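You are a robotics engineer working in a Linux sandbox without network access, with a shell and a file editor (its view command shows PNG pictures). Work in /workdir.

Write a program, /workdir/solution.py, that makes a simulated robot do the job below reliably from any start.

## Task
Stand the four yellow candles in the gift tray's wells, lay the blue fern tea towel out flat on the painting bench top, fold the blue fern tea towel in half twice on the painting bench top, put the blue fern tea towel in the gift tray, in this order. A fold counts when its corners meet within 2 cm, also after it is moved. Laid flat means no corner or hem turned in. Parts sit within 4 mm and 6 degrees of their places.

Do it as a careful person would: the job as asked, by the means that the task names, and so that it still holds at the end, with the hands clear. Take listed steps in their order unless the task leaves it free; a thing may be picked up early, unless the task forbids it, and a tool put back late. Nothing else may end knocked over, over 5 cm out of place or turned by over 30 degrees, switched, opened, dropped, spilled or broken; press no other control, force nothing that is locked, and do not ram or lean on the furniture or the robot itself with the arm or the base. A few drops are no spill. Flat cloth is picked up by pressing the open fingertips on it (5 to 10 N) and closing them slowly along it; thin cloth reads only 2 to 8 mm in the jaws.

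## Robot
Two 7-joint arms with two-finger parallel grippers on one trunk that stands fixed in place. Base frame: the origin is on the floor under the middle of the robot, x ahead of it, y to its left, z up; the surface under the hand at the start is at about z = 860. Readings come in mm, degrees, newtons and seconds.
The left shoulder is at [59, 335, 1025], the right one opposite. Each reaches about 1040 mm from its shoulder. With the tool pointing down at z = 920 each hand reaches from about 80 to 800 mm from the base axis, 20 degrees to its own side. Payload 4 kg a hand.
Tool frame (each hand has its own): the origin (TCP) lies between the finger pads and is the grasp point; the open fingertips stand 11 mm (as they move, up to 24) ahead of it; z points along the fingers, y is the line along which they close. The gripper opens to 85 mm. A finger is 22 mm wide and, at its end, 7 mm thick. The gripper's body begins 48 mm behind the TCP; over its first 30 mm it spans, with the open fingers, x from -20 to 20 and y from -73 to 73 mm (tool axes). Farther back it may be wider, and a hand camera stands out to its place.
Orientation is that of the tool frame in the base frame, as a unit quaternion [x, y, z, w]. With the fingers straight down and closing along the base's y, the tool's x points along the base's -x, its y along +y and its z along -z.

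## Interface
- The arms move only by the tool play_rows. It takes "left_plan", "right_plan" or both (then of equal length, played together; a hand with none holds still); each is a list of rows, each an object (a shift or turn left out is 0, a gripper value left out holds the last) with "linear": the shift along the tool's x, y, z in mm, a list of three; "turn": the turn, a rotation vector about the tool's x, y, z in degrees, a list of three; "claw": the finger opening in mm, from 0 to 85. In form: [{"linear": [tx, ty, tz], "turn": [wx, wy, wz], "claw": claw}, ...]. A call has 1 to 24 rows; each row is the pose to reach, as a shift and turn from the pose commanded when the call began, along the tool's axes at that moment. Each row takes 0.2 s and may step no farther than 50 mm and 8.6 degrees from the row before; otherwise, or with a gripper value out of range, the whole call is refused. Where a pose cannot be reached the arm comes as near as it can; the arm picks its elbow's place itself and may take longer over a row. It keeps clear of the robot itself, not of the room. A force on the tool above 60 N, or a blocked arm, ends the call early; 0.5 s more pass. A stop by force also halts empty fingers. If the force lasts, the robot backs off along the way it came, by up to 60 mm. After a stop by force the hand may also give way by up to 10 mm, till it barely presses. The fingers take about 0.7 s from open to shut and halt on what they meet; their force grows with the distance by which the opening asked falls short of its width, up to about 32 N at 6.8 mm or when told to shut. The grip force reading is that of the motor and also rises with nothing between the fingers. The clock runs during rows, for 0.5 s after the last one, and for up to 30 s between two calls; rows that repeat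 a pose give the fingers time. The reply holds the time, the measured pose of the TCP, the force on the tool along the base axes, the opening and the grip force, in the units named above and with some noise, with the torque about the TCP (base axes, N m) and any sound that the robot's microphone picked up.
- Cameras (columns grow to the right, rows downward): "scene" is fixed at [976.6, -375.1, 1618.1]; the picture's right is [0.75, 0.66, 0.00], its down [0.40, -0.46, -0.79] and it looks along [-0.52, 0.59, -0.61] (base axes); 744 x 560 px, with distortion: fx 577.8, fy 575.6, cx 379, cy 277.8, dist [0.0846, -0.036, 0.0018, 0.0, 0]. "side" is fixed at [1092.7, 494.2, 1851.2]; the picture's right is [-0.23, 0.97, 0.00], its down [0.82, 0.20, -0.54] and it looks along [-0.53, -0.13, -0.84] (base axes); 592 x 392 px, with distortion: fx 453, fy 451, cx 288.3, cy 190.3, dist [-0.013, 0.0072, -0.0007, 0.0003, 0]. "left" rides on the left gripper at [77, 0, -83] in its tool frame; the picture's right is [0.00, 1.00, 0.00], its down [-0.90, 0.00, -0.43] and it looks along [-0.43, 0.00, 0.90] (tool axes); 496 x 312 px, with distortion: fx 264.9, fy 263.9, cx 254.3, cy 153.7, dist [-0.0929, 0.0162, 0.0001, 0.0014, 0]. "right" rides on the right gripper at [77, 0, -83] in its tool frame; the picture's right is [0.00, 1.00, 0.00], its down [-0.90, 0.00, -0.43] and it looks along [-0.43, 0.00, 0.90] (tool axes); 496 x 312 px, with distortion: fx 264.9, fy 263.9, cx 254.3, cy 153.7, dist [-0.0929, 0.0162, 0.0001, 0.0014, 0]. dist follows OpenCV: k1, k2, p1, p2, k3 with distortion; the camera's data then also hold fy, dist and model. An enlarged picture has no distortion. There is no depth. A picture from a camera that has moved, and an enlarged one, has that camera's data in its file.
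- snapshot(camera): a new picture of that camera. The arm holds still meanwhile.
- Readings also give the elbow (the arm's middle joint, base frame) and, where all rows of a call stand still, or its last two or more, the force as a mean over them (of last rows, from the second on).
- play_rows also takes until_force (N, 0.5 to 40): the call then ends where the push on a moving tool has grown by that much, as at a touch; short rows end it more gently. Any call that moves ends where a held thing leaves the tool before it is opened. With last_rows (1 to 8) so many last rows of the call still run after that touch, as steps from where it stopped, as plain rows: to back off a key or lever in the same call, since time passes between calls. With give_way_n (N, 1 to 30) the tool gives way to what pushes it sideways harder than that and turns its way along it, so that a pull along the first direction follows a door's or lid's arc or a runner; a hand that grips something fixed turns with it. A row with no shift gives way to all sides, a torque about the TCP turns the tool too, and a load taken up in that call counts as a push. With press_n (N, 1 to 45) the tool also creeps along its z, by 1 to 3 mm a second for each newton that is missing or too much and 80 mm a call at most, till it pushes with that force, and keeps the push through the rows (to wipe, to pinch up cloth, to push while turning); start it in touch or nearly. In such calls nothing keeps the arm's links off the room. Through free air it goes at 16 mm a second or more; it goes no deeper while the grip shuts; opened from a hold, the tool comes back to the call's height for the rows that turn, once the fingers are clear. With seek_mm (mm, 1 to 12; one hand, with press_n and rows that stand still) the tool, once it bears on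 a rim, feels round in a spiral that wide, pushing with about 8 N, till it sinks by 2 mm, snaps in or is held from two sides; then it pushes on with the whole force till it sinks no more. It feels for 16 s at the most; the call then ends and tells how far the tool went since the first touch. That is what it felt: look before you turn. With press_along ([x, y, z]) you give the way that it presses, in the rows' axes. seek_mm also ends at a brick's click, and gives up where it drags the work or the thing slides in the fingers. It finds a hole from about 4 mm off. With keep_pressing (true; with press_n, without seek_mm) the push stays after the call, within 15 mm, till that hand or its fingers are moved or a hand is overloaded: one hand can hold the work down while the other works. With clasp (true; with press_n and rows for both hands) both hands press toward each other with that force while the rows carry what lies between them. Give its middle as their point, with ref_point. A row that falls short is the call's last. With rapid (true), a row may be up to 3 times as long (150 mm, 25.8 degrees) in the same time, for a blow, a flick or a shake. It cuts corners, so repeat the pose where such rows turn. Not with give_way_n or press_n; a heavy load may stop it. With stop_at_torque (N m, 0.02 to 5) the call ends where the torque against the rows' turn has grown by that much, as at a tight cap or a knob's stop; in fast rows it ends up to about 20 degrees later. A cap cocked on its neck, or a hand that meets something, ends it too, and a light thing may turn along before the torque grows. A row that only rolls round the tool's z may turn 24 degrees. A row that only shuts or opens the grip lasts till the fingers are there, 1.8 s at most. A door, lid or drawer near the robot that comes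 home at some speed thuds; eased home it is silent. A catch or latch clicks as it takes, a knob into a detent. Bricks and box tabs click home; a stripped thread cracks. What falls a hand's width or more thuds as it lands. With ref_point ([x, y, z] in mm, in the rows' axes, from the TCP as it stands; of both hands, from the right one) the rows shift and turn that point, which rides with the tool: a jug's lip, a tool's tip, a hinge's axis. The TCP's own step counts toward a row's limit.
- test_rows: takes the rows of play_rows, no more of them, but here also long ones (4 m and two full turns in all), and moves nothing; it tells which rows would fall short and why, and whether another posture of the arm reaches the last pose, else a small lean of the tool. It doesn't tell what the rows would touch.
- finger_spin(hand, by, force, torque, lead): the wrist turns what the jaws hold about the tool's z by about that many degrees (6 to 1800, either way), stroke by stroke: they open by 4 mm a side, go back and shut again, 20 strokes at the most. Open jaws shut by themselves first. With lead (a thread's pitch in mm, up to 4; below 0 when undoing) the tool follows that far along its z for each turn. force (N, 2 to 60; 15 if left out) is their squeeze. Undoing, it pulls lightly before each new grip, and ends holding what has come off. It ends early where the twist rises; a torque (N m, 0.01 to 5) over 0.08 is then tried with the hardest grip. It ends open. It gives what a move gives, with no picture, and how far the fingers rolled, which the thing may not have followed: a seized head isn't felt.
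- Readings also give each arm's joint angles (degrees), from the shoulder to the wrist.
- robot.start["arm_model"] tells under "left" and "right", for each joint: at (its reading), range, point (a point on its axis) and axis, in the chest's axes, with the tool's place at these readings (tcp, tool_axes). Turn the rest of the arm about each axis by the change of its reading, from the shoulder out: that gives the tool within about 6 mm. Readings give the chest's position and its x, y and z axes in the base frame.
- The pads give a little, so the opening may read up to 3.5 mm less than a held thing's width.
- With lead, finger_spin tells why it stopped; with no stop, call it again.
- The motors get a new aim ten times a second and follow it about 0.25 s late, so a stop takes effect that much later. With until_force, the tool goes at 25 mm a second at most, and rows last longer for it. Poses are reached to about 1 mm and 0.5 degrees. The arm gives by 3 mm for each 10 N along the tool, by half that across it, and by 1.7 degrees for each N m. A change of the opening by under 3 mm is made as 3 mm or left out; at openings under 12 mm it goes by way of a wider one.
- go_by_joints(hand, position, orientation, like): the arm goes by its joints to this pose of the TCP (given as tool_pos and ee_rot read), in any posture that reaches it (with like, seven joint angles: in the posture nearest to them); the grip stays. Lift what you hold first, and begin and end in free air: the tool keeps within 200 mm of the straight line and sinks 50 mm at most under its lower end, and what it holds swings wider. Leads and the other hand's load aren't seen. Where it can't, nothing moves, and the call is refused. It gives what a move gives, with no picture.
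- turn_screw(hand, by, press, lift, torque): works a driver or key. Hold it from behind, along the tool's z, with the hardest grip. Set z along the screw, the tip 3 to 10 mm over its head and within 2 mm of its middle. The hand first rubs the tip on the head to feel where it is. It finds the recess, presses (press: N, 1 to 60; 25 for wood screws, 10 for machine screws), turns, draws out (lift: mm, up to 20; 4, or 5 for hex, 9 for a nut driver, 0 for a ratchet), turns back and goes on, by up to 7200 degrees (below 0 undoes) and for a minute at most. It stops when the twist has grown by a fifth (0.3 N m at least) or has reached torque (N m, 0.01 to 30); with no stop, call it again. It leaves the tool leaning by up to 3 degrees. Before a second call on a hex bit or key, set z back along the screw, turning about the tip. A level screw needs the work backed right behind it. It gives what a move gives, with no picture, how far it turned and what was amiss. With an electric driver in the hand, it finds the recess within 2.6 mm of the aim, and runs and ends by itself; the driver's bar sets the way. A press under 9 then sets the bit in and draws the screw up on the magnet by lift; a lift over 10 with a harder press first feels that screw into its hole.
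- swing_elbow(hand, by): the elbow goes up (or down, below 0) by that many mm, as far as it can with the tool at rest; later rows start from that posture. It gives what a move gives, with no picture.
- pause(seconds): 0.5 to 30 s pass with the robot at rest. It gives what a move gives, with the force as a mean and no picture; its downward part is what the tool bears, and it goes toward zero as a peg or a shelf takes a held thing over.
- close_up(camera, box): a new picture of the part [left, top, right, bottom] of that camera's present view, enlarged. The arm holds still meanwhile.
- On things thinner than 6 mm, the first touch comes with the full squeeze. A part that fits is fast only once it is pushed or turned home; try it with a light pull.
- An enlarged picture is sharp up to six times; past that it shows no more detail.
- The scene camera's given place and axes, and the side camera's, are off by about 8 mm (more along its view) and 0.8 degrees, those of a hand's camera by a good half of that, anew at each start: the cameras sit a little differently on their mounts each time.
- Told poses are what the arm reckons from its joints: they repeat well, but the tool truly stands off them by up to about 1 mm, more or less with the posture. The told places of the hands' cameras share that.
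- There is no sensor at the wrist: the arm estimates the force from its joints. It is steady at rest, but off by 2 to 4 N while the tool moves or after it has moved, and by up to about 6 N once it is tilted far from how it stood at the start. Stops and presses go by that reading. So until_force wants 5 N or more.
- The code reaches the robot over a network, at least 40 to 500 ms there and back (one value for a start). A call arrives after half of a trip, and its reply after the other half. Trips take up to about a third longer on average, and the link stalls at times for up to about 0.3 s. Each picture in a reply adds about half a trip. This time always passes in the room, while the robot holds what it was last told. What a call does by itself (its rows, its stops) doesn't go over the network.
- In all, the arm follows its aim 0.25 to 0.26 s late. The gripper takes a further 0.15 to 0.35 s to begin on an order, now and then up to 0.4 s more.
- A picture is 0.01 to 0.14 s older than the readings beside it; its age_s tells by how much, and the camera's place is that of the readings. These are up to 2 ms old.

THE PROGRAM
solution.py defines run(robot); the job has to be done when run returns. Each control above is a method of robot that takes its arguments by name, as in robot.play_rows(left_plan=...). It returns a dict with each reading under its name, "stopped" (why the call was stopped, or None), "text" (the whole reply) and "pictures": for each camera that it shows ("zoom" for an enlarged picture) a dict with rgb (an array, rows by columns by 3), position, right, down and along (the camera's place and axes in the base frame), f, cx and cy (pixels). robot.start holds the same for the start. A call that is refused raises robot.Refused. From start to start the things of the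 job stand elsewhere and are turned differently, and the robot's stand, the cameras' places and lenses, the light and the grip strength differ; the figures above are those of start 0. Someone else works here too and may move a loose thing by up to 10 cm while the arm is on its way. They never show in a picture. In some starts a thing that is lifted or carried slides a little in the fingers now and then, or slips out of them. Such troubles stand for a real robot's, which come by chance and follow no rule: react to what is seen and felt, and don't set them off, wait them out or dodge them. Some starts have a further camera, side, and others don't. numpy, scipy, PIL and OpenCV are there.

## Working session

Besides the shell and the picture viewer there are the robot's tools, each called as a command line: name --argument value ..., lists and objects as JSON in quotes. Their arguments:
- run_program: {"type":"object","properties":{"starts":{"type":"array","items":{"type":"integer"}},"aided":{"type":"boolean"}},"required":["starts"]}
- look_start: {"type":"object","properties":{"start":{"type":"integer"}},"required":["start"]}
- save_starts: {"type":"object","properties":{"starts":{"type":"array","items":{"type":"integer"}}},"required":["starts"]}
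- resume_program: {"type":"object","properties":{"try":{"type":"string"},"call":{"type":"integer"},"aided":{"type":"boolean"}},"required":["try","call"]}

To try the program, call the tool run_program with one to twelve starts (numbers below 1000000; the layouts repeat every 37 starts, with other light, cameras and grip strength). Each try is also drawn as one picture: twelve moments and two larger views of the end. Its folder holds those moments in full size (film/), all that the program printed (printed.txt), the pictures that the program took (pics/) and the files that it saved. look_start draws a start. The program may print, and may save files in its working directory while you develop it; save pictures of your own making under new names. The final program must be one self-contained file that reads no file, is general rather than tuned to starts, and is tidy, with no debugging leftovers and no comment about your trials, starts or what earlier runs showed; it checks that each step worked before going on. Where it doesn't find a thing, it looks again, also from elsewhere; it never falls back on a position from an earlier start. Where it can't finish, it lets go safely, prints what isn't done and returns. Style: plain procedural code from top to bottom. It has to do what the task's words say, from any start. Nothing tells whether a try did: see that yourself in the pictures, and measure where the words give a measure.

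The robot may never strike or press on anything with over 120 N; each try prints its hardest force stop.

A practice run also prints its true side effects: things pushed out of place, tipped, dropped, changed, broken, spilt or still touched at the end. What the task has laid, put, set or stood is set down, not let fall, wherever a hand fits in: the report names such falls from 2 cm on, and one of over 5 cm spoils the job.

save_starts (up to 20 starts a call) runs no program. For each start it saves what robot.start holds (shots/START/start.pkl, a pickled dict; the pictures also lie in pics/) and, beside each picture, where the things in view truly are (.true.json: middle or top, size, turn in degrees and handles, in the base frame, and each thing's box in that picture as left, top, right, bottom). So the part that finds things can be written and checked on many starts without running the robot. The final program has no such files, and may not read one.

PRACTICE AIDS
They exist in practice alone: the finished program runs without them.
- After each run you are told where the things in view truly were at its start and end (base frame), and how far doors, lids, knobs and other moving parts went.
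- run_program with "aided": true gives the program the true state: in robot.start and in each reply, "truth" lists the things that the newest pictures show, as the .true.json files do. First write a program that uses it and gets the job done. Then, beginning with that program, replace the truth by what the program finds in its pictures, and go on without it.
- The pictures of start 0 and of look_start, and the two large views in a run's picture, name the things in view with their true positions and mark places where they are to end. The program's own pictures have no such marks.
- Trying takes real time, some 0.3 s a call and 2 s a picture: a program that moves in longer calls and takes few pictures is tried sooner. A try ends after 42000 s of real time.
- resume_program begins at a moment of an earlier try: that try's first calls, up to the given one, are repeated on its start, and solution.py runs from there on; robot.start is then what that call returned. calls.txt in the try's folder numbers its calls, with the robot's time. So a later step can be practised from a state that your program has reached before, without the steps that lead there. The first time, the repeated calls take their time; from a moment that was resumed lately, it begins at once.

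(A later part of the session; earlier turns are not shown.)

```bash
cd /workdir && cat src/f_towel.py
```

```text
# ---------------------------------------------------------------- pinching cloth
# A hold is (point, yaw, cant). At a hem, the outer finger stands on the bench and gathers all layers; the cant,
# a lean toward the cloth, keeps it down there. With both fingers on the cloth only the top layer is taken.

def lean_for(hand, point, yaw):
    """The least lean about the fingers' closing line with which the hand reaches this point of the bench."""
    way = along(yaw) * np.sign(along(yaw) @ along(azimuth(hand, point)))
    lean = next((lean for lean in range(0, 40, 2) if reachable(hand, at(point, BENCH + 15.0), lean * way)), 40.0)
    return lean * way


def on_cloth(hand, hold, height, claw=None):
    """A waypoint with the fingertips' lowest edge this high over the hold."""
    point, yaw, cant = hold
    tilt = lean_for(hand, point, yaw)
    lean = np.linalg.norm(tilt)
    return to(at(point + unit(tilt) * min(lean, 8.0), BENCH + height + 11.0 * np.sin(np.radians(lean))), yaw, tilt + cant, claw)


def corner_hold(hand, corner, end, turn, top_only):
    """The cost and the hold with which this hand best takes a corner that is then carried to the end and turned by that much.

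    The pleat is best along the long hem, with the camera outward."""
    hems = np.array([corner["long"], corner["short"]])
    pleats = [((1.0, 0.0), (22.0, 14.0), (0.0, 1.0), 6.0 * ("tip" in corner)), ((1.0, 1.0), (23.0, 23.0), (0.3, 0.3), 5.0 * ("tip" not in corner)),
              ((0.0, 1.0), (14.0, 22.0), (1.0, 0.0), 7.0), ((-1.0, 1.0), (14.0, 14.0), (0.7, 0.7), 9.0)]
    holds = []
    for way, insets, inward, cost in pleats:
        point = corner["place"] + (insets + 17.0 * top_only * np.array(inward)) @ hems
        for yaw, extra in ((heading(way @ hems) + 180.0, 0.0), (heading(way @ hems), 3.0)):
            yaw = near_yaw(hand, point, yaw)
            wound = max(abs(yaw - azimuth(hand, point)), abs(yaw + turn - azimuth(hand, end)))
            lean = np.linalg.norm(lean_for(hand, point, yaw))
            extra += sum(15.0 for missed in state["missed"] if np.linalg.norm(missed - point) < 25.0)
            holds.append((cost + extra + 0.6 * lean + 1.5 * max(lean - 16.0, 0.0) + max(wound - 145.0, 0.0),
                          (point, yaw, 1.5 * (not top_only) * (inward @ hems))))
    return min(holds, key=lambda hold: hold[0])


def holding(hands=HANDS):
    return [hand for hand in hands if 0.6 < reading(hand, "finger_gap") < 25.0]


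def check_hold(hands):
    if len(holding(hands)) < len(hands):
        raise Setback("the cloth is not in the fingers")


def hover(robot, holds, claw):
    """Bring the hands over their holds."""
    if len(holds) == 2:
        rise(robot, HANDS, 100.0)
        move(robot, {hand: on_cloth(hand, hold, 130.0, claw) for hand, hold in holds.items()})
    else:
        (hand, hold), = holds.items()
        come_to(robot, hand, on_cloth(hand, hold, 130.0, claw), hold[0])


def pinch(robot, holds, towel=None):
    """Press the open fingertips on the cloth, and shut them along it. Given a map, first sees that it still holds good."""
    hover(robot, holds, 50.0)
    hand = list(holds)[-1]
    if towel is not None:
        check_unmoved(robot, hand, towel, holds[hand][0])
    floor = 0.0 if towel is None else towel["level"] - BENCH - 2.0
    move(robot, {hand: [on_cloth(hand, hold, floor + height) for height in (25.0, 3.0)] for hand, hold in holds.items()})
    keep(robot.play_rows(**{hand + "_plan": [{}, {}, {}, {"claw": 0.0}] for hand in holds}, press_n=9.5))
    missed = [hold[0] for hand, hold in holds.items() if hand not in holding()]
    state["missed"] = state["missed"] + missed if missed else []
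    check_hold(list(holds))


def press_hems(robot, ways, level=BENCH):
    """Let go, and stroke down the hem that each pinch leaves standing this way from the fingertips."""
    tips = {hand: pose_of(hand)[0][:2] for hand in ways}
    grip(robot, list(ways), 50.0)
    move(robot, {hand: to(at(tips[hand], level + 34.0)) for hand in ways})
    grip(robot, list(ways), 0.0)
    move(robot, {hand: [to(at(tips[hand] + ahead * way, level + height)) for ahead, height in ((-2.0, 15.0), (13.0, 11.0), (23.0, 4.0))]
                 for hand, way in ways.items()}, speed=60.0)
    keep(robot.play_rows(**{hand + "_plan": [{}] * 6 for hand in ways}, press_n=7.0))


def abandon(robot):
    """After a setback: bring what the hands hold in the air down on the bench, and let go."""
    tips = {hand: pose_of(hand)[0] for hand in holding()}
    if any(tip[2] > BENCH + 30.0 or tip[0] < state["edge"] + 20.0 for tip in tips.values()):
        shift = state["place"] - np.mean(list(tips.values()), axis=0)[:2]
        heights = {hand: max(tip[2], BENCH + 120.0) for hand, tip in tips.items()}
        move(robot, {hand: [to(at(tip, heights[hand])), to(at(tip[:2] + shift - [60.0, 0.0], heights[hand])),
                            to(at(tip[:2] + shift + [110.0, 0.0], BENCH + 15.0))] for hand, tip in tips.items()}, within=80.0)
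    grip(robot, HANDS, 60.0)


# ---------------------------------------------------------------- laying the towel flat

def drag(robot, towel, corners, let_go, may_slide):
    """Draw a corner along the bench, so that the cloth opens behind it. Returns where it was left.

    A corner that lies the wrong way round for that is first lifted till the towel hangs free."""
    toward_tray = np.sign(state["tray side"][1])
    plans = []
    for way, lifted in [(toward_tray, True)] + [(1.0, False), (-1.0, False)] * may_slide:
        for corner in corners + pointed_tips(towel):
            turn = wrap(-90.0 * way - heading(corner["long"] + corner["short"]))
            hem_side = along(heading(corner["long"]) + turn)[0] * ("tip" not in corner)
            end = state["place"] + [-55.0 * hem_side, state["room"][way]]
            travel, lead = way * (np.array([end, corner["place"]]) - towel["middle"])[:, 1]
            worth = 50.0 * corner["score"]
            if not lifted:
                worth += 0.12 * min(travel, 400.0) + 0.4 * min(lead - 40.0, 0.0) - 0.1 * abs(turn) - 0.6 * max(abs(turn) - 70.0, 0.0)
            worth -= 25.0 * any(np.linalg.norm(corner["place"] - place) < 60.0 for place in let_go)
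            worth -= 100.0 * (corner["place"][0] < state["edge"] + 10.0)
            top = at(state["place"] + [0.0, state["room"][way] - 480.0 * way], BENCH + 400.0)
            for hand in HANDS:
                cost, hold = corner_hold(hand, corner, end, turn, lifted and towel["open"] < 0.56)
                far = max(np.linalg.norm(end - SHOULDER[hand][:2]) - 700.0, 0.0)
                far += 4.0 * lifted * max(np.linalg.norm((top - SHOULDER[hand])[:2]) - 650.0, 0.0)
                plans.append((worth - cost - 0.05 * far, hand, hold, turn, end, top if lifted else None))
    _, hand, hold, turn, end, top = max(plans, key=lambda plan: plan[0])
    pinch(robot, {hand: hold})
    point, yaw = hold[0], hold[1] + turn
    before = end - 130.0 * unit(end - (towel["middle"] if top is None else top[:2]))
    if top is None:
        path = [to(at(point + 40.0 * unit(before - point), BENCH + 60.0))]
    else:
        path = [to(at(point, BENCH + 90.0)), to(at((point + towel["middle"]) / 2, BENCH + 330.0)), to(top, yaw, 0.0)]
    outermost = max(point, end, key=lambda place: -SIDE[hand] * place[1])
    move(robot, {hand: path, other(hand): stand_by(other(hand), outermost)}, speed=200.0, within=60.0)
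    move(robot, {hand: [to(at(before, BENCH + 55.0), yaw, 0.0), to(at(end, BENCH + 7.0), yaw, 0.0)]}, speed=200.0)
    grip(robot, [hand], 50.0)
    return [end]


def hem_pairs(towel, corners, let_go):
    """Pairs of places that may lie on one long hem, each with a measure of doubt."""
    tips = [tip for tip in pointed_tips(towel) if any(np.linalg.norm(tip["place"] - place) < 50.0 for place in let_go)
            and all(np.linalg.norm(tip["place"] - corner["place"]) > 40.0 for corner in corners)]
    for corner in corners:
        end = hem_end(towel, corner)
        met = [second for second in corners if np.linalg.norm(second["place"] - end["place"]) < 30.0 and second["long"] @ end["long"] > 0.7]
        doubt = 0.25 * max(TOWEL_LENGTH - 10.0 - end["length"], 0.0) + 25.0 * (1.0 - corner["score"])
        if met:
            yield corner, met[0], doubt + 25.0 * (1.0 - met[0]["score"])
        elif end["length"] > 315.0:
            yield corner, end, doubt + 22.0
        for second in corners + tips:
            toward = second["place"] - corner["place"]
            if "tip" in second:
                hems = [along(heading(second["long"] + second["short"]) + side) for side in (45.0, -45.0)]
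                long, short = sorted(hems, key=lambda way: way @ toward)
                second = dict(second, long=long, short=short)
            askew = abs(wrap(heading(corner["long"]) - heading(toward))) + abs(wrap(heading(second["long"]) - heading(-toward)))
            yield corner, second, 8.0 + 0.5 * askew + 25.0 * (2.0 - corner["score"] - max(second["score"], 0.7))


def long_hem(towel, corners, let_go):
    """How both hands best take one long hem: each hand's hold and turn. None where no such hem shows."""
    plans = []
    for *pair, doubt in hem_pairs(towel, [corner for corner in corners if corner["score"] > 0.6], let_go):
        pair = dict(zip(HANDS, sorted(pair, key=lambda corner: -corner["place"][1])))
        hem = pair["left"]["place"] - pair["right"]["place"]
        if not 255.0 < np.linalg.norm(hem) < 465.0 or hem[1] < 140.0:
            continue
        doubt += 25.0 * all(any(np.linalg.norm(corner["place"] - place) < 60.0 for place in let_go) for corner in pair.values())
        holds = {}
        for hand, corner in pair.items():
            turn = wrap(-90.0 * SIDE[hand] - heading(corner["long"]))
            cost, hold = corner_hold(hand, corner, state["place"] + [0.0, SIDE[hand] * 180.0], turn, 0.46 < towel["open"] < 0.56)
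            doubt += 0.7 * cost + 100.0 * (hold[0][0] < state["edge"] + 16.0)
            holds[hand] = hold, turn
        plans.append((doubt, holds))
    doubt, holds = min(plans, key=lambda plan: plan[0], default=(np.inf, None))
    return holds if doubt < 72.0 else None


def lay(robot, holds):
    """Hang the towel taut from both hands, and draw it over the bench's near edge onto the top. Returns where they left it."""
    edge, middle = state["edge"], state["place"][1]
    points = {hand: hold[0] for hand, (hold, _) in holds.items()}

    def both(*places):
        return {hand: [to([edge + ahead, middle + SIDE[hand] * width / 2, BENCH + height], hold[1] + turn, 0.0)
                       for ahead, width, height in places] for hand, (hold, turn) in holds.items()}

    pinch(robot, {hand: hold for hand, (hold, _) in holds.items()})
    width = np.clip(0.93 * np.linalg.norm(points["left"] - points["right"]), 205.0, 360.0)
    move(robot, {hand: [to(at(points[hand], BENCH + 60.0)), *path] for hand, path in both((100.0, width, 270.0)).items()})
    check_hold(HANDS)
    move(robot, both((100.0, 430.0, 270.0)), speed=14.0, until_force=5.5)
    check_hold(HANDS)
    width = pose_of("left")[0][1] - pose_of("right")[0][1] - 6.0
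    move(robot, both((-40.0, width, 280.0), (-40.0, width, 110.0), (30.0, width, 60.0), (190.0, width, 35.0), (260.0, width, 6.0)), speed=200.0)
    ends = [pose_of(hand)[0][:2] + [PLEAT, 0.0] for hand in HANDS]
    press_hems(robot, {hand: along(0.0) for hand in HANDS})
    return ends


def spread_corners(towel, corners):
    """Where the towel lies spread and square to the robot: its near and its far pair of corners, left first. Otherwise None."""
    corners = sorted([corner for corner in corners if corner["score"] > 0.6][:4], key=lambda corner: -corner["place"][1])
    if len(corners) < 4 or towel["open"] < 0.88:
        return None
    pairs = list(zip(*(sorted(side, key=lambda corner: corner["place"][0]) for side in (corners[:2], corners[2:]))))
    near, far = np.array([[corner["place"] for corner in pair] for pair in pairs])
    if np.linalg.norm(far - near, axis=1).min() < TOWEL_WIDTH - 18.0 or abs(heading(near[0] + far[0] - near[1] - far[1]) - 90.0) > 20.0:
        return None
    return pairs if near[:, 0].min() > state["edge"] + 12.0 else None


def unevenness(pair):
    """By how much a long hem falls short of its length, or its corners of lying flat."""
    short = TOWEL_LENGTH - np.linalg.norm(pair[0]["place"] - pair[1]["place"])
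    return max(short, 100.0 * (1.0 - min(corner["score"] for corner in pair)))


def smooth(robot, pair):
    """Stroke both corners of a long hem outward, and draw them apart till it is straight."""
    hem = pair[0]["place"] - pair[1]["place"]
    pull = max(TOWEL_LENGTH - np.linalg.norm(hem), 0.0) / 2 + 1.0

    def both(inset, height, shift=0.0):
        return {hand: on_cloth(hand, (corner["place"] + inset * (corner["long"] + corner["short"]) + SIDE[hand] * shift * unit(hem),
                                      heading(SIDE[hand] * hem), 0.0), height, 0.0) for hand, corner in zip(HANDS, pair)}

    rise(robot, HANDS, 100.0)
    move(robot, both(45.0, 110.0))
    move(robot, both(45.0, 9.0))
    move(robot, both(13.0, 5.0), speed=60.0)
    rows = {hand: row_to(hand, pose_of(hand)[0] + at(SIDE[hand] * pull * unit(hem), 0.0), tool_frame(hand)[1], None) for hand in HANDS}
    keep(robot.play_rows(**{hand + "_plan": [{}] * 5 + [{"linear": [share * shift for shift in row["linear"]]} for share in (0.25, 0.5, 0.75, 1.0)]
                            for hand, row in rows.items()}, press_n=5.0))


def lay_flat(robot):
    """Spread the towel till it lies flat. Returns its map, and its near and far pair of corners."""
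    let_go, near, slides, strokes = [], state["towel"].mean(0)[:2], 0, 0
    for _ in range(24):
        try:
            towel = look_at_towel(robot, state["towel hand"], near)
            corners = towel_corners(towel)
            pairs = spread_corners(towel, corners)
            if pairs is not None and towel["open"] > 0.965 and max(map(unevenness, pairs)) < 14.0 + 2.0 * strokes:
                return towel, *pairs
            if pairs is not None and strokes < 3:
                strokes, near = strokes + 1, towel["middle"]
                smooth(robot, max(pairs, key=unevenness))
                continue
            holds, strokes = long_hem(towel, corners, let_go), 0
            if holds is None:
                let_go = drag(robot, towel, corners, let_go, slides == 0 or slides < 2 and towel["open"] > 0.56)
                near, slides = let_go[0] + 200.0 * unit(state["place"] - let_go[0]), (slides + 1) % 3
            else:
                let_go, near = lay(robot, holds), state["place"]
        except Setback as setback:
            print("Spreading the towel again:", setback)
            abandon(robot)
    raise GiveUp("the towel does not lie flat")


def find_room(robot):
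    """Choose the place on the bench for spreading and folding: beside the tray, where both hands reach."""
    way = np.sign(state["tray side"][1])
    hand = state["towel hand"] = "right" if way > 0 else "left"
    rise(robot, HANDS, 150.0)
    move(robot, {other(hand): parked(other(hand))})
    if hand != state["tray hand"]:
        calibrate(robot, hand, at(state["towel"].mean(0), BENCH + 10.0),
                  lambda a, b: matches(a, b, grid(state["towel"].mean(0), 160.0, BENCH + 10.0, 1.0)))
    state["edge"] = find_edge(robot, hand)
    tray = way * tray_axes()[0][1]
    apart = np.clip(tray, 347.0, 627.0)
    state["place"] = np.array([state["edge"] + 160.0, way * (tray - apart)])
    state["missed"] = []
    state["room"] = {way: way * min(apart - 200.0, 330.0), -way: -way * 280.0}


# ---------------------------------------------------------------- folding the towel and putting it in the tray

ARC = ((0.06, 0.3), (0.28, 0.8), (0.55, 1.0), (0.8, 0.62), (0.95, 0.22), (1.0, 0.0))      # shares of a fold's length and height


def carry_over(robot, starts, ends, height, arc):
    """Carry each hand's pinched hem along a part of the arc from its start to its end, each a point and a heading."""
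    paths = {}
    for hand, (start, first_yaw) in starts.items():
        end, yaw = ends[hand]
        paths[hand] = [to(at(start + share * (end - start), BENCH + 8.0 + lift * height), first_yaw + share * wrap(yaw - first_yaw), 0.0)
                       for share, lift in arc]
    move(robot, paths, speed=150.0)
    check_hold(list(starts))


def corner_near(robot, hand, place):
    """The place of the flat corner that this hand's camera sees near this one."""
    corners = towel_corners(towel_map(snapshot(robot, hand), place, 70.0))
    return next((corner["place"] for corner in corners if corner["score"] > 0.5 and np.linalg.norm(corner["place"] - place) < 22.0), place)


def fold_lengthwise(robot, towel, near, far):
    """With both hands, fold the near long hem onto the far one. Returns the middle of the strip and the way along it."""
    near, far = (np.array([corner["place"] for corner in pair]) for pair in (near, far))
    half = np.linalg.norm(near[0] - near[1]) / 2 - 22.0

    def beside(hem, offset):
        way = unit(hem[0] - hem[1])
        return {hand: (hem.mean(0) + SIDE[hand] * half * way + offset * along(heading(way) - 90.0), heading(SIDE[hand] * way)) for hand in HANDS}

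    ahead = unit((far - near).sum(0))
    starts = beside(near, 14.0)
    pinch(robot, {hand: (*start, 1.5 * ahead) for hand, start in starts.items()}, towel)
    far = far - GATHER * ahead
    carry_over(robot, starts, beside(far, -PLEAT), 85.0, ARC[:3])
    far = np.array([corner_near(robot, hand, place) if hand in state["finger row"] else place for hand, place in zip(HANDS, far)])
    carry_over(robot, starts, beside(far, -PLEAT), 85.0, ARC[3:])
    press_hems(robot, {hand: ahead for hand in HANDS}, BENCH + 2.0)
    return far.mean(0) - TOWEL_WIDTH / 4 * ahead, unit(far[0] - far[1])


def fold_across(robot, towel, middle, axes, size):
    """Fold the strip's end that is away from the tray onto its other end. Returns the middle and the way to the open end."""
    way = axes[0] * np.sign(axes[0] @ state["tray side"][:2])
    point, end = middle - (size[0] / 2 - 14.0) * way, middle + (size[0] / 2 - GATHER - PLEAT) * way
    hand = min(HANDS, key=lambda hand: np.linalg.norm([point, end] - SHOULDER[hand][:2], axis=1).max())
    yaw = heading(axes[1])
    pinch(robot, {hand: (point, yaw, 2.5 * way)}, towel)
    move(robot, {other(hand): stand_by(other(hand), max(point, end, key=lambda place: -SIDE[hand] * place[1]))})
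    carry_over(robot, {hand: (point, yaw)}, {hand: (end, yaw)}, 125.0, ARC)
    press_hems(robot, {hand: way}, BENCH + 4.0)
    return middle + (TOWEL_LENGTH / 4 - GATHER) * way, way


def put_in_tray(robot, towel, middle, axes, size):
    """Take the folded towel by its open end, and draw it into the tray from the far side to the near."""
    hand, way = state["tray hand"], axes[0] * CARRY_END
    point, yaw = middle + (size[0] / 2 - 14.0) * way, heading(way) - 90.0 * np.sign(way[1])
    pinch(robot, {hand: (point, yaw, -4.0 * way)}, towel)
    move(robot, {hand: [to(at(point - 15.0 * way, BENCH + 60.0)), to(at(point - 70.0 * way, BENCH + 170.0)), to(at(point - 80.0 * way, BENCH + 290.0))],
                 other(hand): parked(other(hand))}, speed=150.0)
    check_hold([hand])
    look_at_tray(robot, hand, None)
    wells, row, across = tray_axes()
    goal, yaw = (wells + 120.0 * across)[:2], yaw + wrap(heading(-row) - heading(way))
    end = goal - (size[0] / 2 - PLEAT) * row[:2]
    move(robot, {hand: to(at(goal + 80.0 * row[:2], BENCH + 290.0), yaw, 0.0)}, speed=150.0)
    check_hold([hand])
    move(robot, {hand: [to(at(end + ahead * row[:2], TRAY_FLOOR + height), yaw, 0.0)
                        for ahead, height in ((150.0, 175.0), (105.0, 125.0), (50.0, 70.0), (12.0, 25.0), (0.0, 10.0))]}, speed=100.0)
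    grip(robot, [hand], 44.0)
    return goal, row[:2]
```

```bash
cd /workdir && cat src/b_camera.py src/c_see.py
```

```text
# ---------------------------------------------------------------- the hand cameras

def lens(picture, error):
    """A picture with its camera's place and axes, corrected by the mounting error (shift, turn)."""
    axes = np.array([picture["right"], picture["down"], picture["along"]], float).T
    return {"rgb": picture["rgb"],
            "origin": np.array(picture["position"], float) + axes @ error[:3],
            "axes": axes @ Rotation.from_rotvec(np.radians(error[3:6])).as_matrix(),
            "matrix": np.array([[picture["f"], 0.0, picture["cx"]],
                                [0.0, picture.get("fy", picture["f"]), picture["cy"]], [0.0, 0.0, 1.0]]),
            "dist": np.array(picture.get("dist", [0.0] * 5), float)}


def project(view, points):
    """The pixels (column, row) at which these points are seen."""
    local = (np.asarray(points, float) - view["origin"]) @ view["axes"]
    depth = np.maximum(local[..., 2], 1e-3)
    x, y = local[..., 0] / depth, local[..., 1] / depth
    k1, k2, p1, p2 = view["dist"][:4]
    r2 = np.minimum(x * x + y * y, 2.5)
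    gain = 1.0 + k1 * r2 + k2 * r2 * r2
    bent = np.stack([x * gain + 2 * p1 * x * y + p2 * (r2 + 2 * x * x),
                     y * gain + p1 * (r2 + 2 * y * y) + 2 * p2 * x * y], -1)
    return bent * np.diag(view["matrix"])[:2] + view["matrix"][:2, 2]


def rays(view, pixels):
    flat = cv2.undistortPoints(np.asarray(pixels, float).reshape(-1, 1, 2), view["matrix"], view["dist"])[:, 0]
    directions = np.column_stack([flat, np.ones(len(flat))]) @ view["axes"].T
    return directions / np.linalg.norm(directions, axis=1, keepdims=True)


def on_plane(view, pixels, z):
    directions = rays(view, pixels)
    return view["origin"] + directions * ((z - view["origin"][2]) / directions[:, 2:])


def grid(centre, half, z, step):
    """Points on a level plane; the first index runs along x and the second along y."""
    half = np.zeros(2) + half
    x, y = (centre[k] + np.arange(-half[k], half[k] + step / 2, step) for k in (0, 1))
    return np.stack(np.broadcast_arrays(x[:, None], y[None, :], float(z)), -1)


def sample(view, image, points):
    """What the image of this view holds at a grid of points; 0 outside the picture."""
    pixels = np.clip(project(view, points), -9.0, 9999.0).astype(np.float32)
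    return cv2.remap(image, pixels[..., 0], pixels[..., 1], cv2.INTER_LINEAR)


def viewpoint(hand, target, distance, yaw=0.0, claw=85.0):
    """A waypoint from which the hand's camera sees the target, clear of the fingers."""
    away = along(azimuth(hand, target))
    for slant in np.arange(0.0, 60.0, 3.0):
        eye = target + distance * at(-away * np.sin(np.radians(slant)), np.cos(np.radians(slant)))
        tilt = 17.0 * along(yaw) + slant * away
        tip = eye + tool_axes(yaw, tilt) @ (TIP * UP - EYE)
        if reachable(hand, tip, tilt):
            break
    return to(tip, yaw, tilt, claw)


def take_picture(robot, hand):
    picture = keep(robot.snapshot(camera=hand))["pictures"][hand]
    state["lightest"][hand] = np.maximum(state["lightest"][hand], picture["rgb"].max(2))
    return picture


def snapshot(robot, hand):
    return lens(take_picture(robot, hand), state["error"][hand])


def close_up(robot, hand, target, half):
    """An enlarged picture of the square round the target."""
    tcp, axes = tool_frame(hand)
    view = dict(state["lens"][hand], origin=tcp + axes @ EYE, axes=axes @ state["lens"][hand]["axes"])
    rows, columns = view["rgb"].shape[:2]
    pixels = project(view, grid(target, half, target[2], 2 * np.min(half) / 4)).reshape(-1, 2)
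    low, high = pixels.min(0), pixels.max(0)
    size = np.array([columns, rows]) * np.clip(np.max((high - low) / [columns, rows]), 1 / 6, 0.95)
    low = np.clip((low + high - size) / 2, 0.0, [columns, rows] - size)
    reply = keep(robot.close_up(camera=hand, box=np.concatenate([low, low + size]).astype(int).tolist()))
    return lens(reply["pictures"]["zoom"], state["error"][hand])


def learn_lenses(robot):
    """Keep each hand camera's data in the axes of its tool."""
    state["error"] = {hand: np.zeros(6) for hand in HANDS}
    state["lens"], state["lightest"], state["finger row"] = {}, {}, {}
    for hand in HANDS:
        view = lens(robot.start["pictures"][hand], state["error"][hand])
        state["lens"][hand] = dict(view, axes=tool_frame(hand)[1].T @ view["axes"])
        state["lightest"][hand] = view["rgb"].max(2)


def matches(first, second, points):
    """Pixels of the same small marks in two views, found on the plane of these points."""
    images, seen = [], np.ones(points.shape[:2], np.uint8)
    for view in (first, second):
        grey = np.log(view["rgb"][..., 0].astype(np.float32) + 30.0)
        free = np.ones(grey.shape, np.uint8)
        free[int(0.6 * len(free)):] = 0
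        seen &= sample(view, free, points)
        detail = sample(view, grey, points)
        detail = cv2.GaussianBlur(detail, (0, 0), 1.2) - cv2.GaussianBlur(detail, (0, 0), 8.0)
        images.append((128.0 + 120.0 * np.tanh(3.0 * detail)).astype(np.uint8))
    distinct = cv2.cornerMinEigenVal(images[0], 9) > 2e-4
    marks = cv2.goodFeaturesToTrack(images[0], 200, 0.001, 9, mask=cv2.erode(seen, np.ones((21, 21))) & distinct, blockSize=9)
    pairs = []
    if marks is not None:
        there = cv2.calcOpticalFlowPyrLK(*images, marks, None, winSize=(17, 17), maxLevel=2)[0]
        back = cv2.calcOpticalFlowPyrLK(*images[::-1], there, None, winSize=(17, 17), maxLevel=2)[0]
        for a, b, c in zip(marks[:, 0], there[:, 0], back[:, 0]):
            if np.linalg.norm(c - a) < 0.3 and np.linalg.norm(b - a) < 30.0:
                patches = [cv2.getRectSubPix(image, (17, 17), p.tolist()) for image, p in zip(images, (a, b))]
                if cv2.matchTemplate(*patches, cv2.TM_CCOEFF_NORMED)[0, 0] > 0.85:
                    pairs.append([[a[1], a[0], 0.0], [b[1], b[0], 0.0]])
    places = points[0, 0] + np.reshape(pairs, (-1, 2, 3)) * (points[1, 0, 0] - points[0, 0, 0])
    return project(first, places[:, 0]), project(second, places[:, 1])


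def fingers_in(view, lightest):
    """How far forward of its told place the camera sits, and the row from which the fingers hide the view.

    The open fingers are what has stayed dark in all of this camera's pictures."""
    rows, columns = lightest.shape
    corner = np.array([columns // 4, rows * 5 // 9])
    light = cv2.resize(lightest[corner[1]:rows * 5 // 6, corner[0]:-corner[0]].astype(np.float32), None, fx=4, fy=4)
    dark = cv2.morphologyEx((light < np.percentile(light, [4, 70]) @ [0.6, 0.4]).astype(np.uint8), cv2.MORPH_OPEN, disc(8.0))
    blobs = ndimage.label(dark)[0]
    fingers = [corner + np.argwhere(blobs == np.bincount(side[side > 0], minlength=1).argmax())[:, ::-1] / 4.0
               for side in np.array_split(blobs[-1], 2)]
    tips = rays(view, [fingers[0][fingers[0][:, 0].argmax()], fingers[1][fingers[1][:, 0].argmin()]]) @ view["axes"]
    forward = FINGER_DEPTH - 85.0 / max(np.diff(tips[:, 0] / tips[:, 2])[0], 0.1)
    return forward * (abs(forward) < 14.0), min(finger[:, 1].min() for finger in fingers)


def mounting_error(pictures, expected, level, pair_up):
    """The error of a hand camera's mounting that brings the marks of all pictures together on a level plane."""
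    error = expected
    for scale in (6.0, 0.7):
        views = [lens(picture, error) for picture in pictures]
        pairs = [(i, j, *pair_up(views[i], views[j])) for i, j in combinations(range(len(views)), 2)]

        def misses(guess):
            views = [lens(picture, guess) for picture in pictures]
            gaps = [(on_plane(views[i], a, level) - on_plane(views[j], b, level))[:, :2].ravel() * 330.0 / (330.0 - guess[2])
                    for i, j, a, b in pairs if len(a)]
            return np.concatenate(gaps + [np.tile((guess - expected) / [40.0, 40.0, 10.0, 5.0, 5.0, 5.0], 10)])

        error = least_squares(misses, error, bounds=(expected - SLACK, expected + SLACK), loss="cauchy", f_scale=scale).x
    return error


def calibrate(robot, hand, target, pair_up, shifts=()):
    """Look at the target with the hand turned both ways, and from beside it, to learn how its camera sits."""
    pictures = []
    for yaw, shift in [(65.0, 0.0), *((0.0, shift) for shift in shifts), (-65.0, 0.0)]:
        move(robot, {hand: viewpoint(hand, target + [0.0, shift, 0.0], 330.0, yaw + azimuth(hand, target) / 2)})
        pictures.append(take_picture(robot, hand))
    forward, state["finger row"][hand] = fingers_in(state["lens"][hand], state["lightest"][hand])
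    state["error"][hand] = mounting_error(pictures, np.array([0.0, 0.0, forward, 0.0, 0.0, 0.0]), target[2], pair_up)

# ---------------------------------------------------------------- colours

def tones(view):
    """Each pixel's red, green and blue as logarithms, less those of the wood in the same picture."""
    colour = np.log(cv2.GaussianBlur(view["rgb"].astype(np.float32), (0, 0), 0.6) + 8.0)
    warmth = colour[..., 0] - colour[..., 2]
    wood = (warmth > 0.35) & (warmth < 1.0) & (colour[..., 0] > 4.5) & (colour[..., 0] - colour[..., 1] < 0.45)
    usual = np.median(colour[wood], 0) if wood.sum() > 500 else np.log([188.0, 150.0, 100.0])
    return np.moveaxis(colour - usual.astype(np.float32), -1, 0)


def yellow(view):
    red, green, blue = tones(view)
    return ((green - blue > 0.33) & (red - green < 0.2) & (red > -1.1)).astype(np.float32)


def blue(view):
    red, _, blue = tones(view)
    return (blue - red > 0.95).astype(np.float32)


def disc(radius):
    steps = np.arange(-np.ceil(radius), np.ceil(radius) + 1)
    return (np.hypot(steps[:, None], steps) <= radius).astype(np.uint8)


# ---------------------------------------------------------------- finding the wells and the candles

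def hollowness(view, points):
    """How much each point looks like the middle of an empty well: an orange rim, darker within on all sides."""
    step = points[1, 0, 0] - points[0, 0, 0]
    red, green, _ = tones(view)
    light, orange = sample(view, red + 2.0, points) - 2.0, sample(view, red - green, points)
    offsets = grid((0.0, 0.0), np.ceil(25.0 / step) * step, 0.0, step)
    radius, bearing = np.linalg.norm(offsets, axis=2), np.arctan2(offsets[..., 1], offsets[..., 0])
    spread = 0.7 + 0.5 * step
    outer, inner = (np.exp(-((radius - WELL_RADIUS - sign * 1.2 * spread) / spread) ** 2) for sign in (1.0, -1.0))

    def mean(image, weights):
        return cv2.filter2D(image, -1, weights / weights.sum())

    sides = [np.cos(bearing - side) > 0.8 for side in np.radians(np.arange(0, 360, 60))]
    drops = np.sort([mean(light, outer * side) - mean(light, inner * side) for side in sides], axis=0)
    likely = (mean(light, outer) > -0.4) & (mean(light, radius < 10.0) > -0.8)
    likely &= mean(orange, outer) > np.maximum(mean(orange, radius < 10.0) + 0.01, -0.01)
    return likely * np.mean(np.minimum(drops[:3 if step > 1.0 else 6], 0.5), axis=0)


def find_wells(view, near, half=260.0):
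    """The middles of the four wells and which of them are empty; None where their row does not show."""
    step = 1.5
    points = grid(near, half, RACK, step)
    empty = np.clip(hollowness(view, points) / 0.12, 0.0, 1.0)
    tops = sample(view, yellow(view), points + UP * (TRAY_FLOOR + CANDLE_LENGTH - RACK))
    filled = cv2.filter2D(tops, -1, disc(14.0 / step) / disc(14.0 / step).sum())
    either = cv2.dilate(np.maximum(empty, 0.7 * filled ** 2), disc(2.0)) + 0.1 * empty
    spots = np.concatenate([np.argwhere(empty > 0.7), 3 * np.argwhere(filled[::3, ::3] > 0.95)])[:2000]
    if not len(spots):
        return None
    rows = np.array([[(k - slot) * WELL_PITCH / step * along(angle) for k in range(4)]
                     for angle in np.arange(-90.0, 90.0, 1.5) for slot in range(4)])
    cells = np.clip(spots[:, None, None] + np.round(rows).astype(int), 0, np.array(either.shape) - 1)
    scores = either[cells[..., 0], cells[..., 1]]
    scores = scores.sum(2) * (scores.min(2) > 0.5)
    spot, row = np.unravel_index(scores.argmax(), scores.shape)
    if scores[spot, row] == 0.0:
        return None
    wells = points[tuple(cells[spot, row].T)]
    free = filled[tuple(cells[spot, row].T)] < 0.6
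    for k in np.flatnonzero(free):
        wells[k] = well_middle(view, wells[k])[0]
    return wells, free


def well_middle(view, guess):
    """The middle of the empty well near this guess, and how plainly it shows."""
    points = grid(guess, 34.0, RACK, 0.5)
    score = hollowness(view, points)[50:-50, 50:-50]
    best = np.unravel_index(score.argmax(), score.shape)
    return points[50:-50, 50:-50][best], score[best]


def same_wells(first, second, near):
    """Pixels of the wells in two views."""
    for view in (first, second):
        if "wells" not in view:
            view["wells"] = (find_wells(view, near, 150.0) or [[]])[0]
    pairs = [(a, b) for a in first["wells"] for b in second["wells"] if np.linalg.norm(a - b) < 25.0]
    return tuple(project(view, np.reshape(pairs, (-1, 2, 3))[:, k]) for k, view in enumerate((first, second)))


def candle_spots(view, near, half=420.0):
    """Rough places of all that is yellow and of a candle's width."""
    step = 2.0
    points = grid(near, half, BENCH + 40.0, step)
    mask = (sample(view, yellow(view), points) > 0.5).astype(np.uint8)
    depth = cv2.distanceTransform(mask, cv2.DIST_L2, 5) * step
    blobs = ndimage.label(mask)[0]
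    spots = []
    for blob in np.unique(blobs[depth > 11.0]):
        inside = np.where(blobs == blob, depth, 0.0)
        if inside.max() > 27.0 or (blobs == blob).sum() * step ** 2 > 9000.0:
            continue
        while inside.max() > 11.0:
            peak = points[np.unravel_index(inside.argmax(), inside.shape)]
            spots.append(points[(inside > inside.max() - 3.0) & (np.linalg.norm(points - peak, axis=2) < 26.0)].mean(0))
            inside[np.linalg.norm(points - spots[-1], axis=2) < 38.0] = 0.0
    return spots


def candle_rims(middle, axis):
    """Points round both ends of a candle."""
    across = unit(np.cross(axis, [0.6, 0.0, 0.8] if abs(axis[2]) > 0.9 else UP))
    ring = np.array([along(angle) for angle in range(0, 360, 10)]) @ [across, np.cross(axis, across)]
    return np.concatenate([middle + CANDLE_RADIUS * ring + end * axis * CANDLE_LENGTH / 2 for end in (-1.0, 1.0)])


def fit_candle(view, near):
    """The middle and the axis (toward the wick) of the candle nearest to this point, or None."""
    blobs, count = ndimage.label(cv2.morphologyEx(yellow(view), cv2.MORPH_OPEN, disc(3.0)))
    shapes = [np.argwhere(blobs == blob)[:, ::-1] for blob in range(1, count + 1)]
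    shapes = [shape for shape in shapes if len(shape) > 400]
    if not shapes:
        return None
    shape = min(shapes, key=lambda pixels: np.linalg.norm(pixels - project(view, near), axis=1).min())
    directions = np.array([along(angle) for angle in range(0, 360, 15)])
    extent = (shape @ directions.T).max(0)
    pixel = np.linalg.norm(near - view["origin"]) / view["matrix"][0, 0]
    flat = on_plane(view, shape[::7], BENCH + CANDLE_RADIUS)[:, :2]
    lengthwise = heading(np.linalg.eigh(np.cov(flat.T))[1][:, 1])
    fits = []
    for upright, z in ((True, BENCH + 4.0 + CANDLE_LENGTH / 2), (False, BENCH + CANDLE_RADIUS)):

        def placed(guess):
            return at(guess, z), UP if upright else at(along(guess[2]), 0.0)

        def misses(guess):
            outline = (project(view, candle_rims(*placed(guess))) @ directions.T).max(0)
            return np.append((outline - extent) * pixel + guess[3], guess[3])

        fit = least_squares(misses, [*flat.mean(0), lengthwise, 0.0], loss="soft_l1")
        fits.append((np.sqrt(np.mean(fit.fun ** 2)), *placed(fit.x)))
    miss, middle, axis = min(fits, key=lambda fit: fit[0])
    if miss > 3.0:
        return None
    if axis[2] < 0.5 and wick_shows(view, middle, -axis) > wick_shows(view, middle, axis):
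        axis = -axis
    return middle, axis


def wick_shows(view, middle, axis):
    """How plainly a pale thread stands out from this end of a lying candle."""
    out, across = np.meshgrid(np.arange(32.5, 37.0, 0.5), np.arange(-7.0, 7.1, 0.4), indexing="ij")
    points = middle + out[..., None] * axis + across[..., None] * np.cross(UP, axis)
    pale = sample(view, tones(view)[2], points).mean(0)
    return np.max(pale[8:-8] - np.maximum(pale[:-16], pale[16:]))
```

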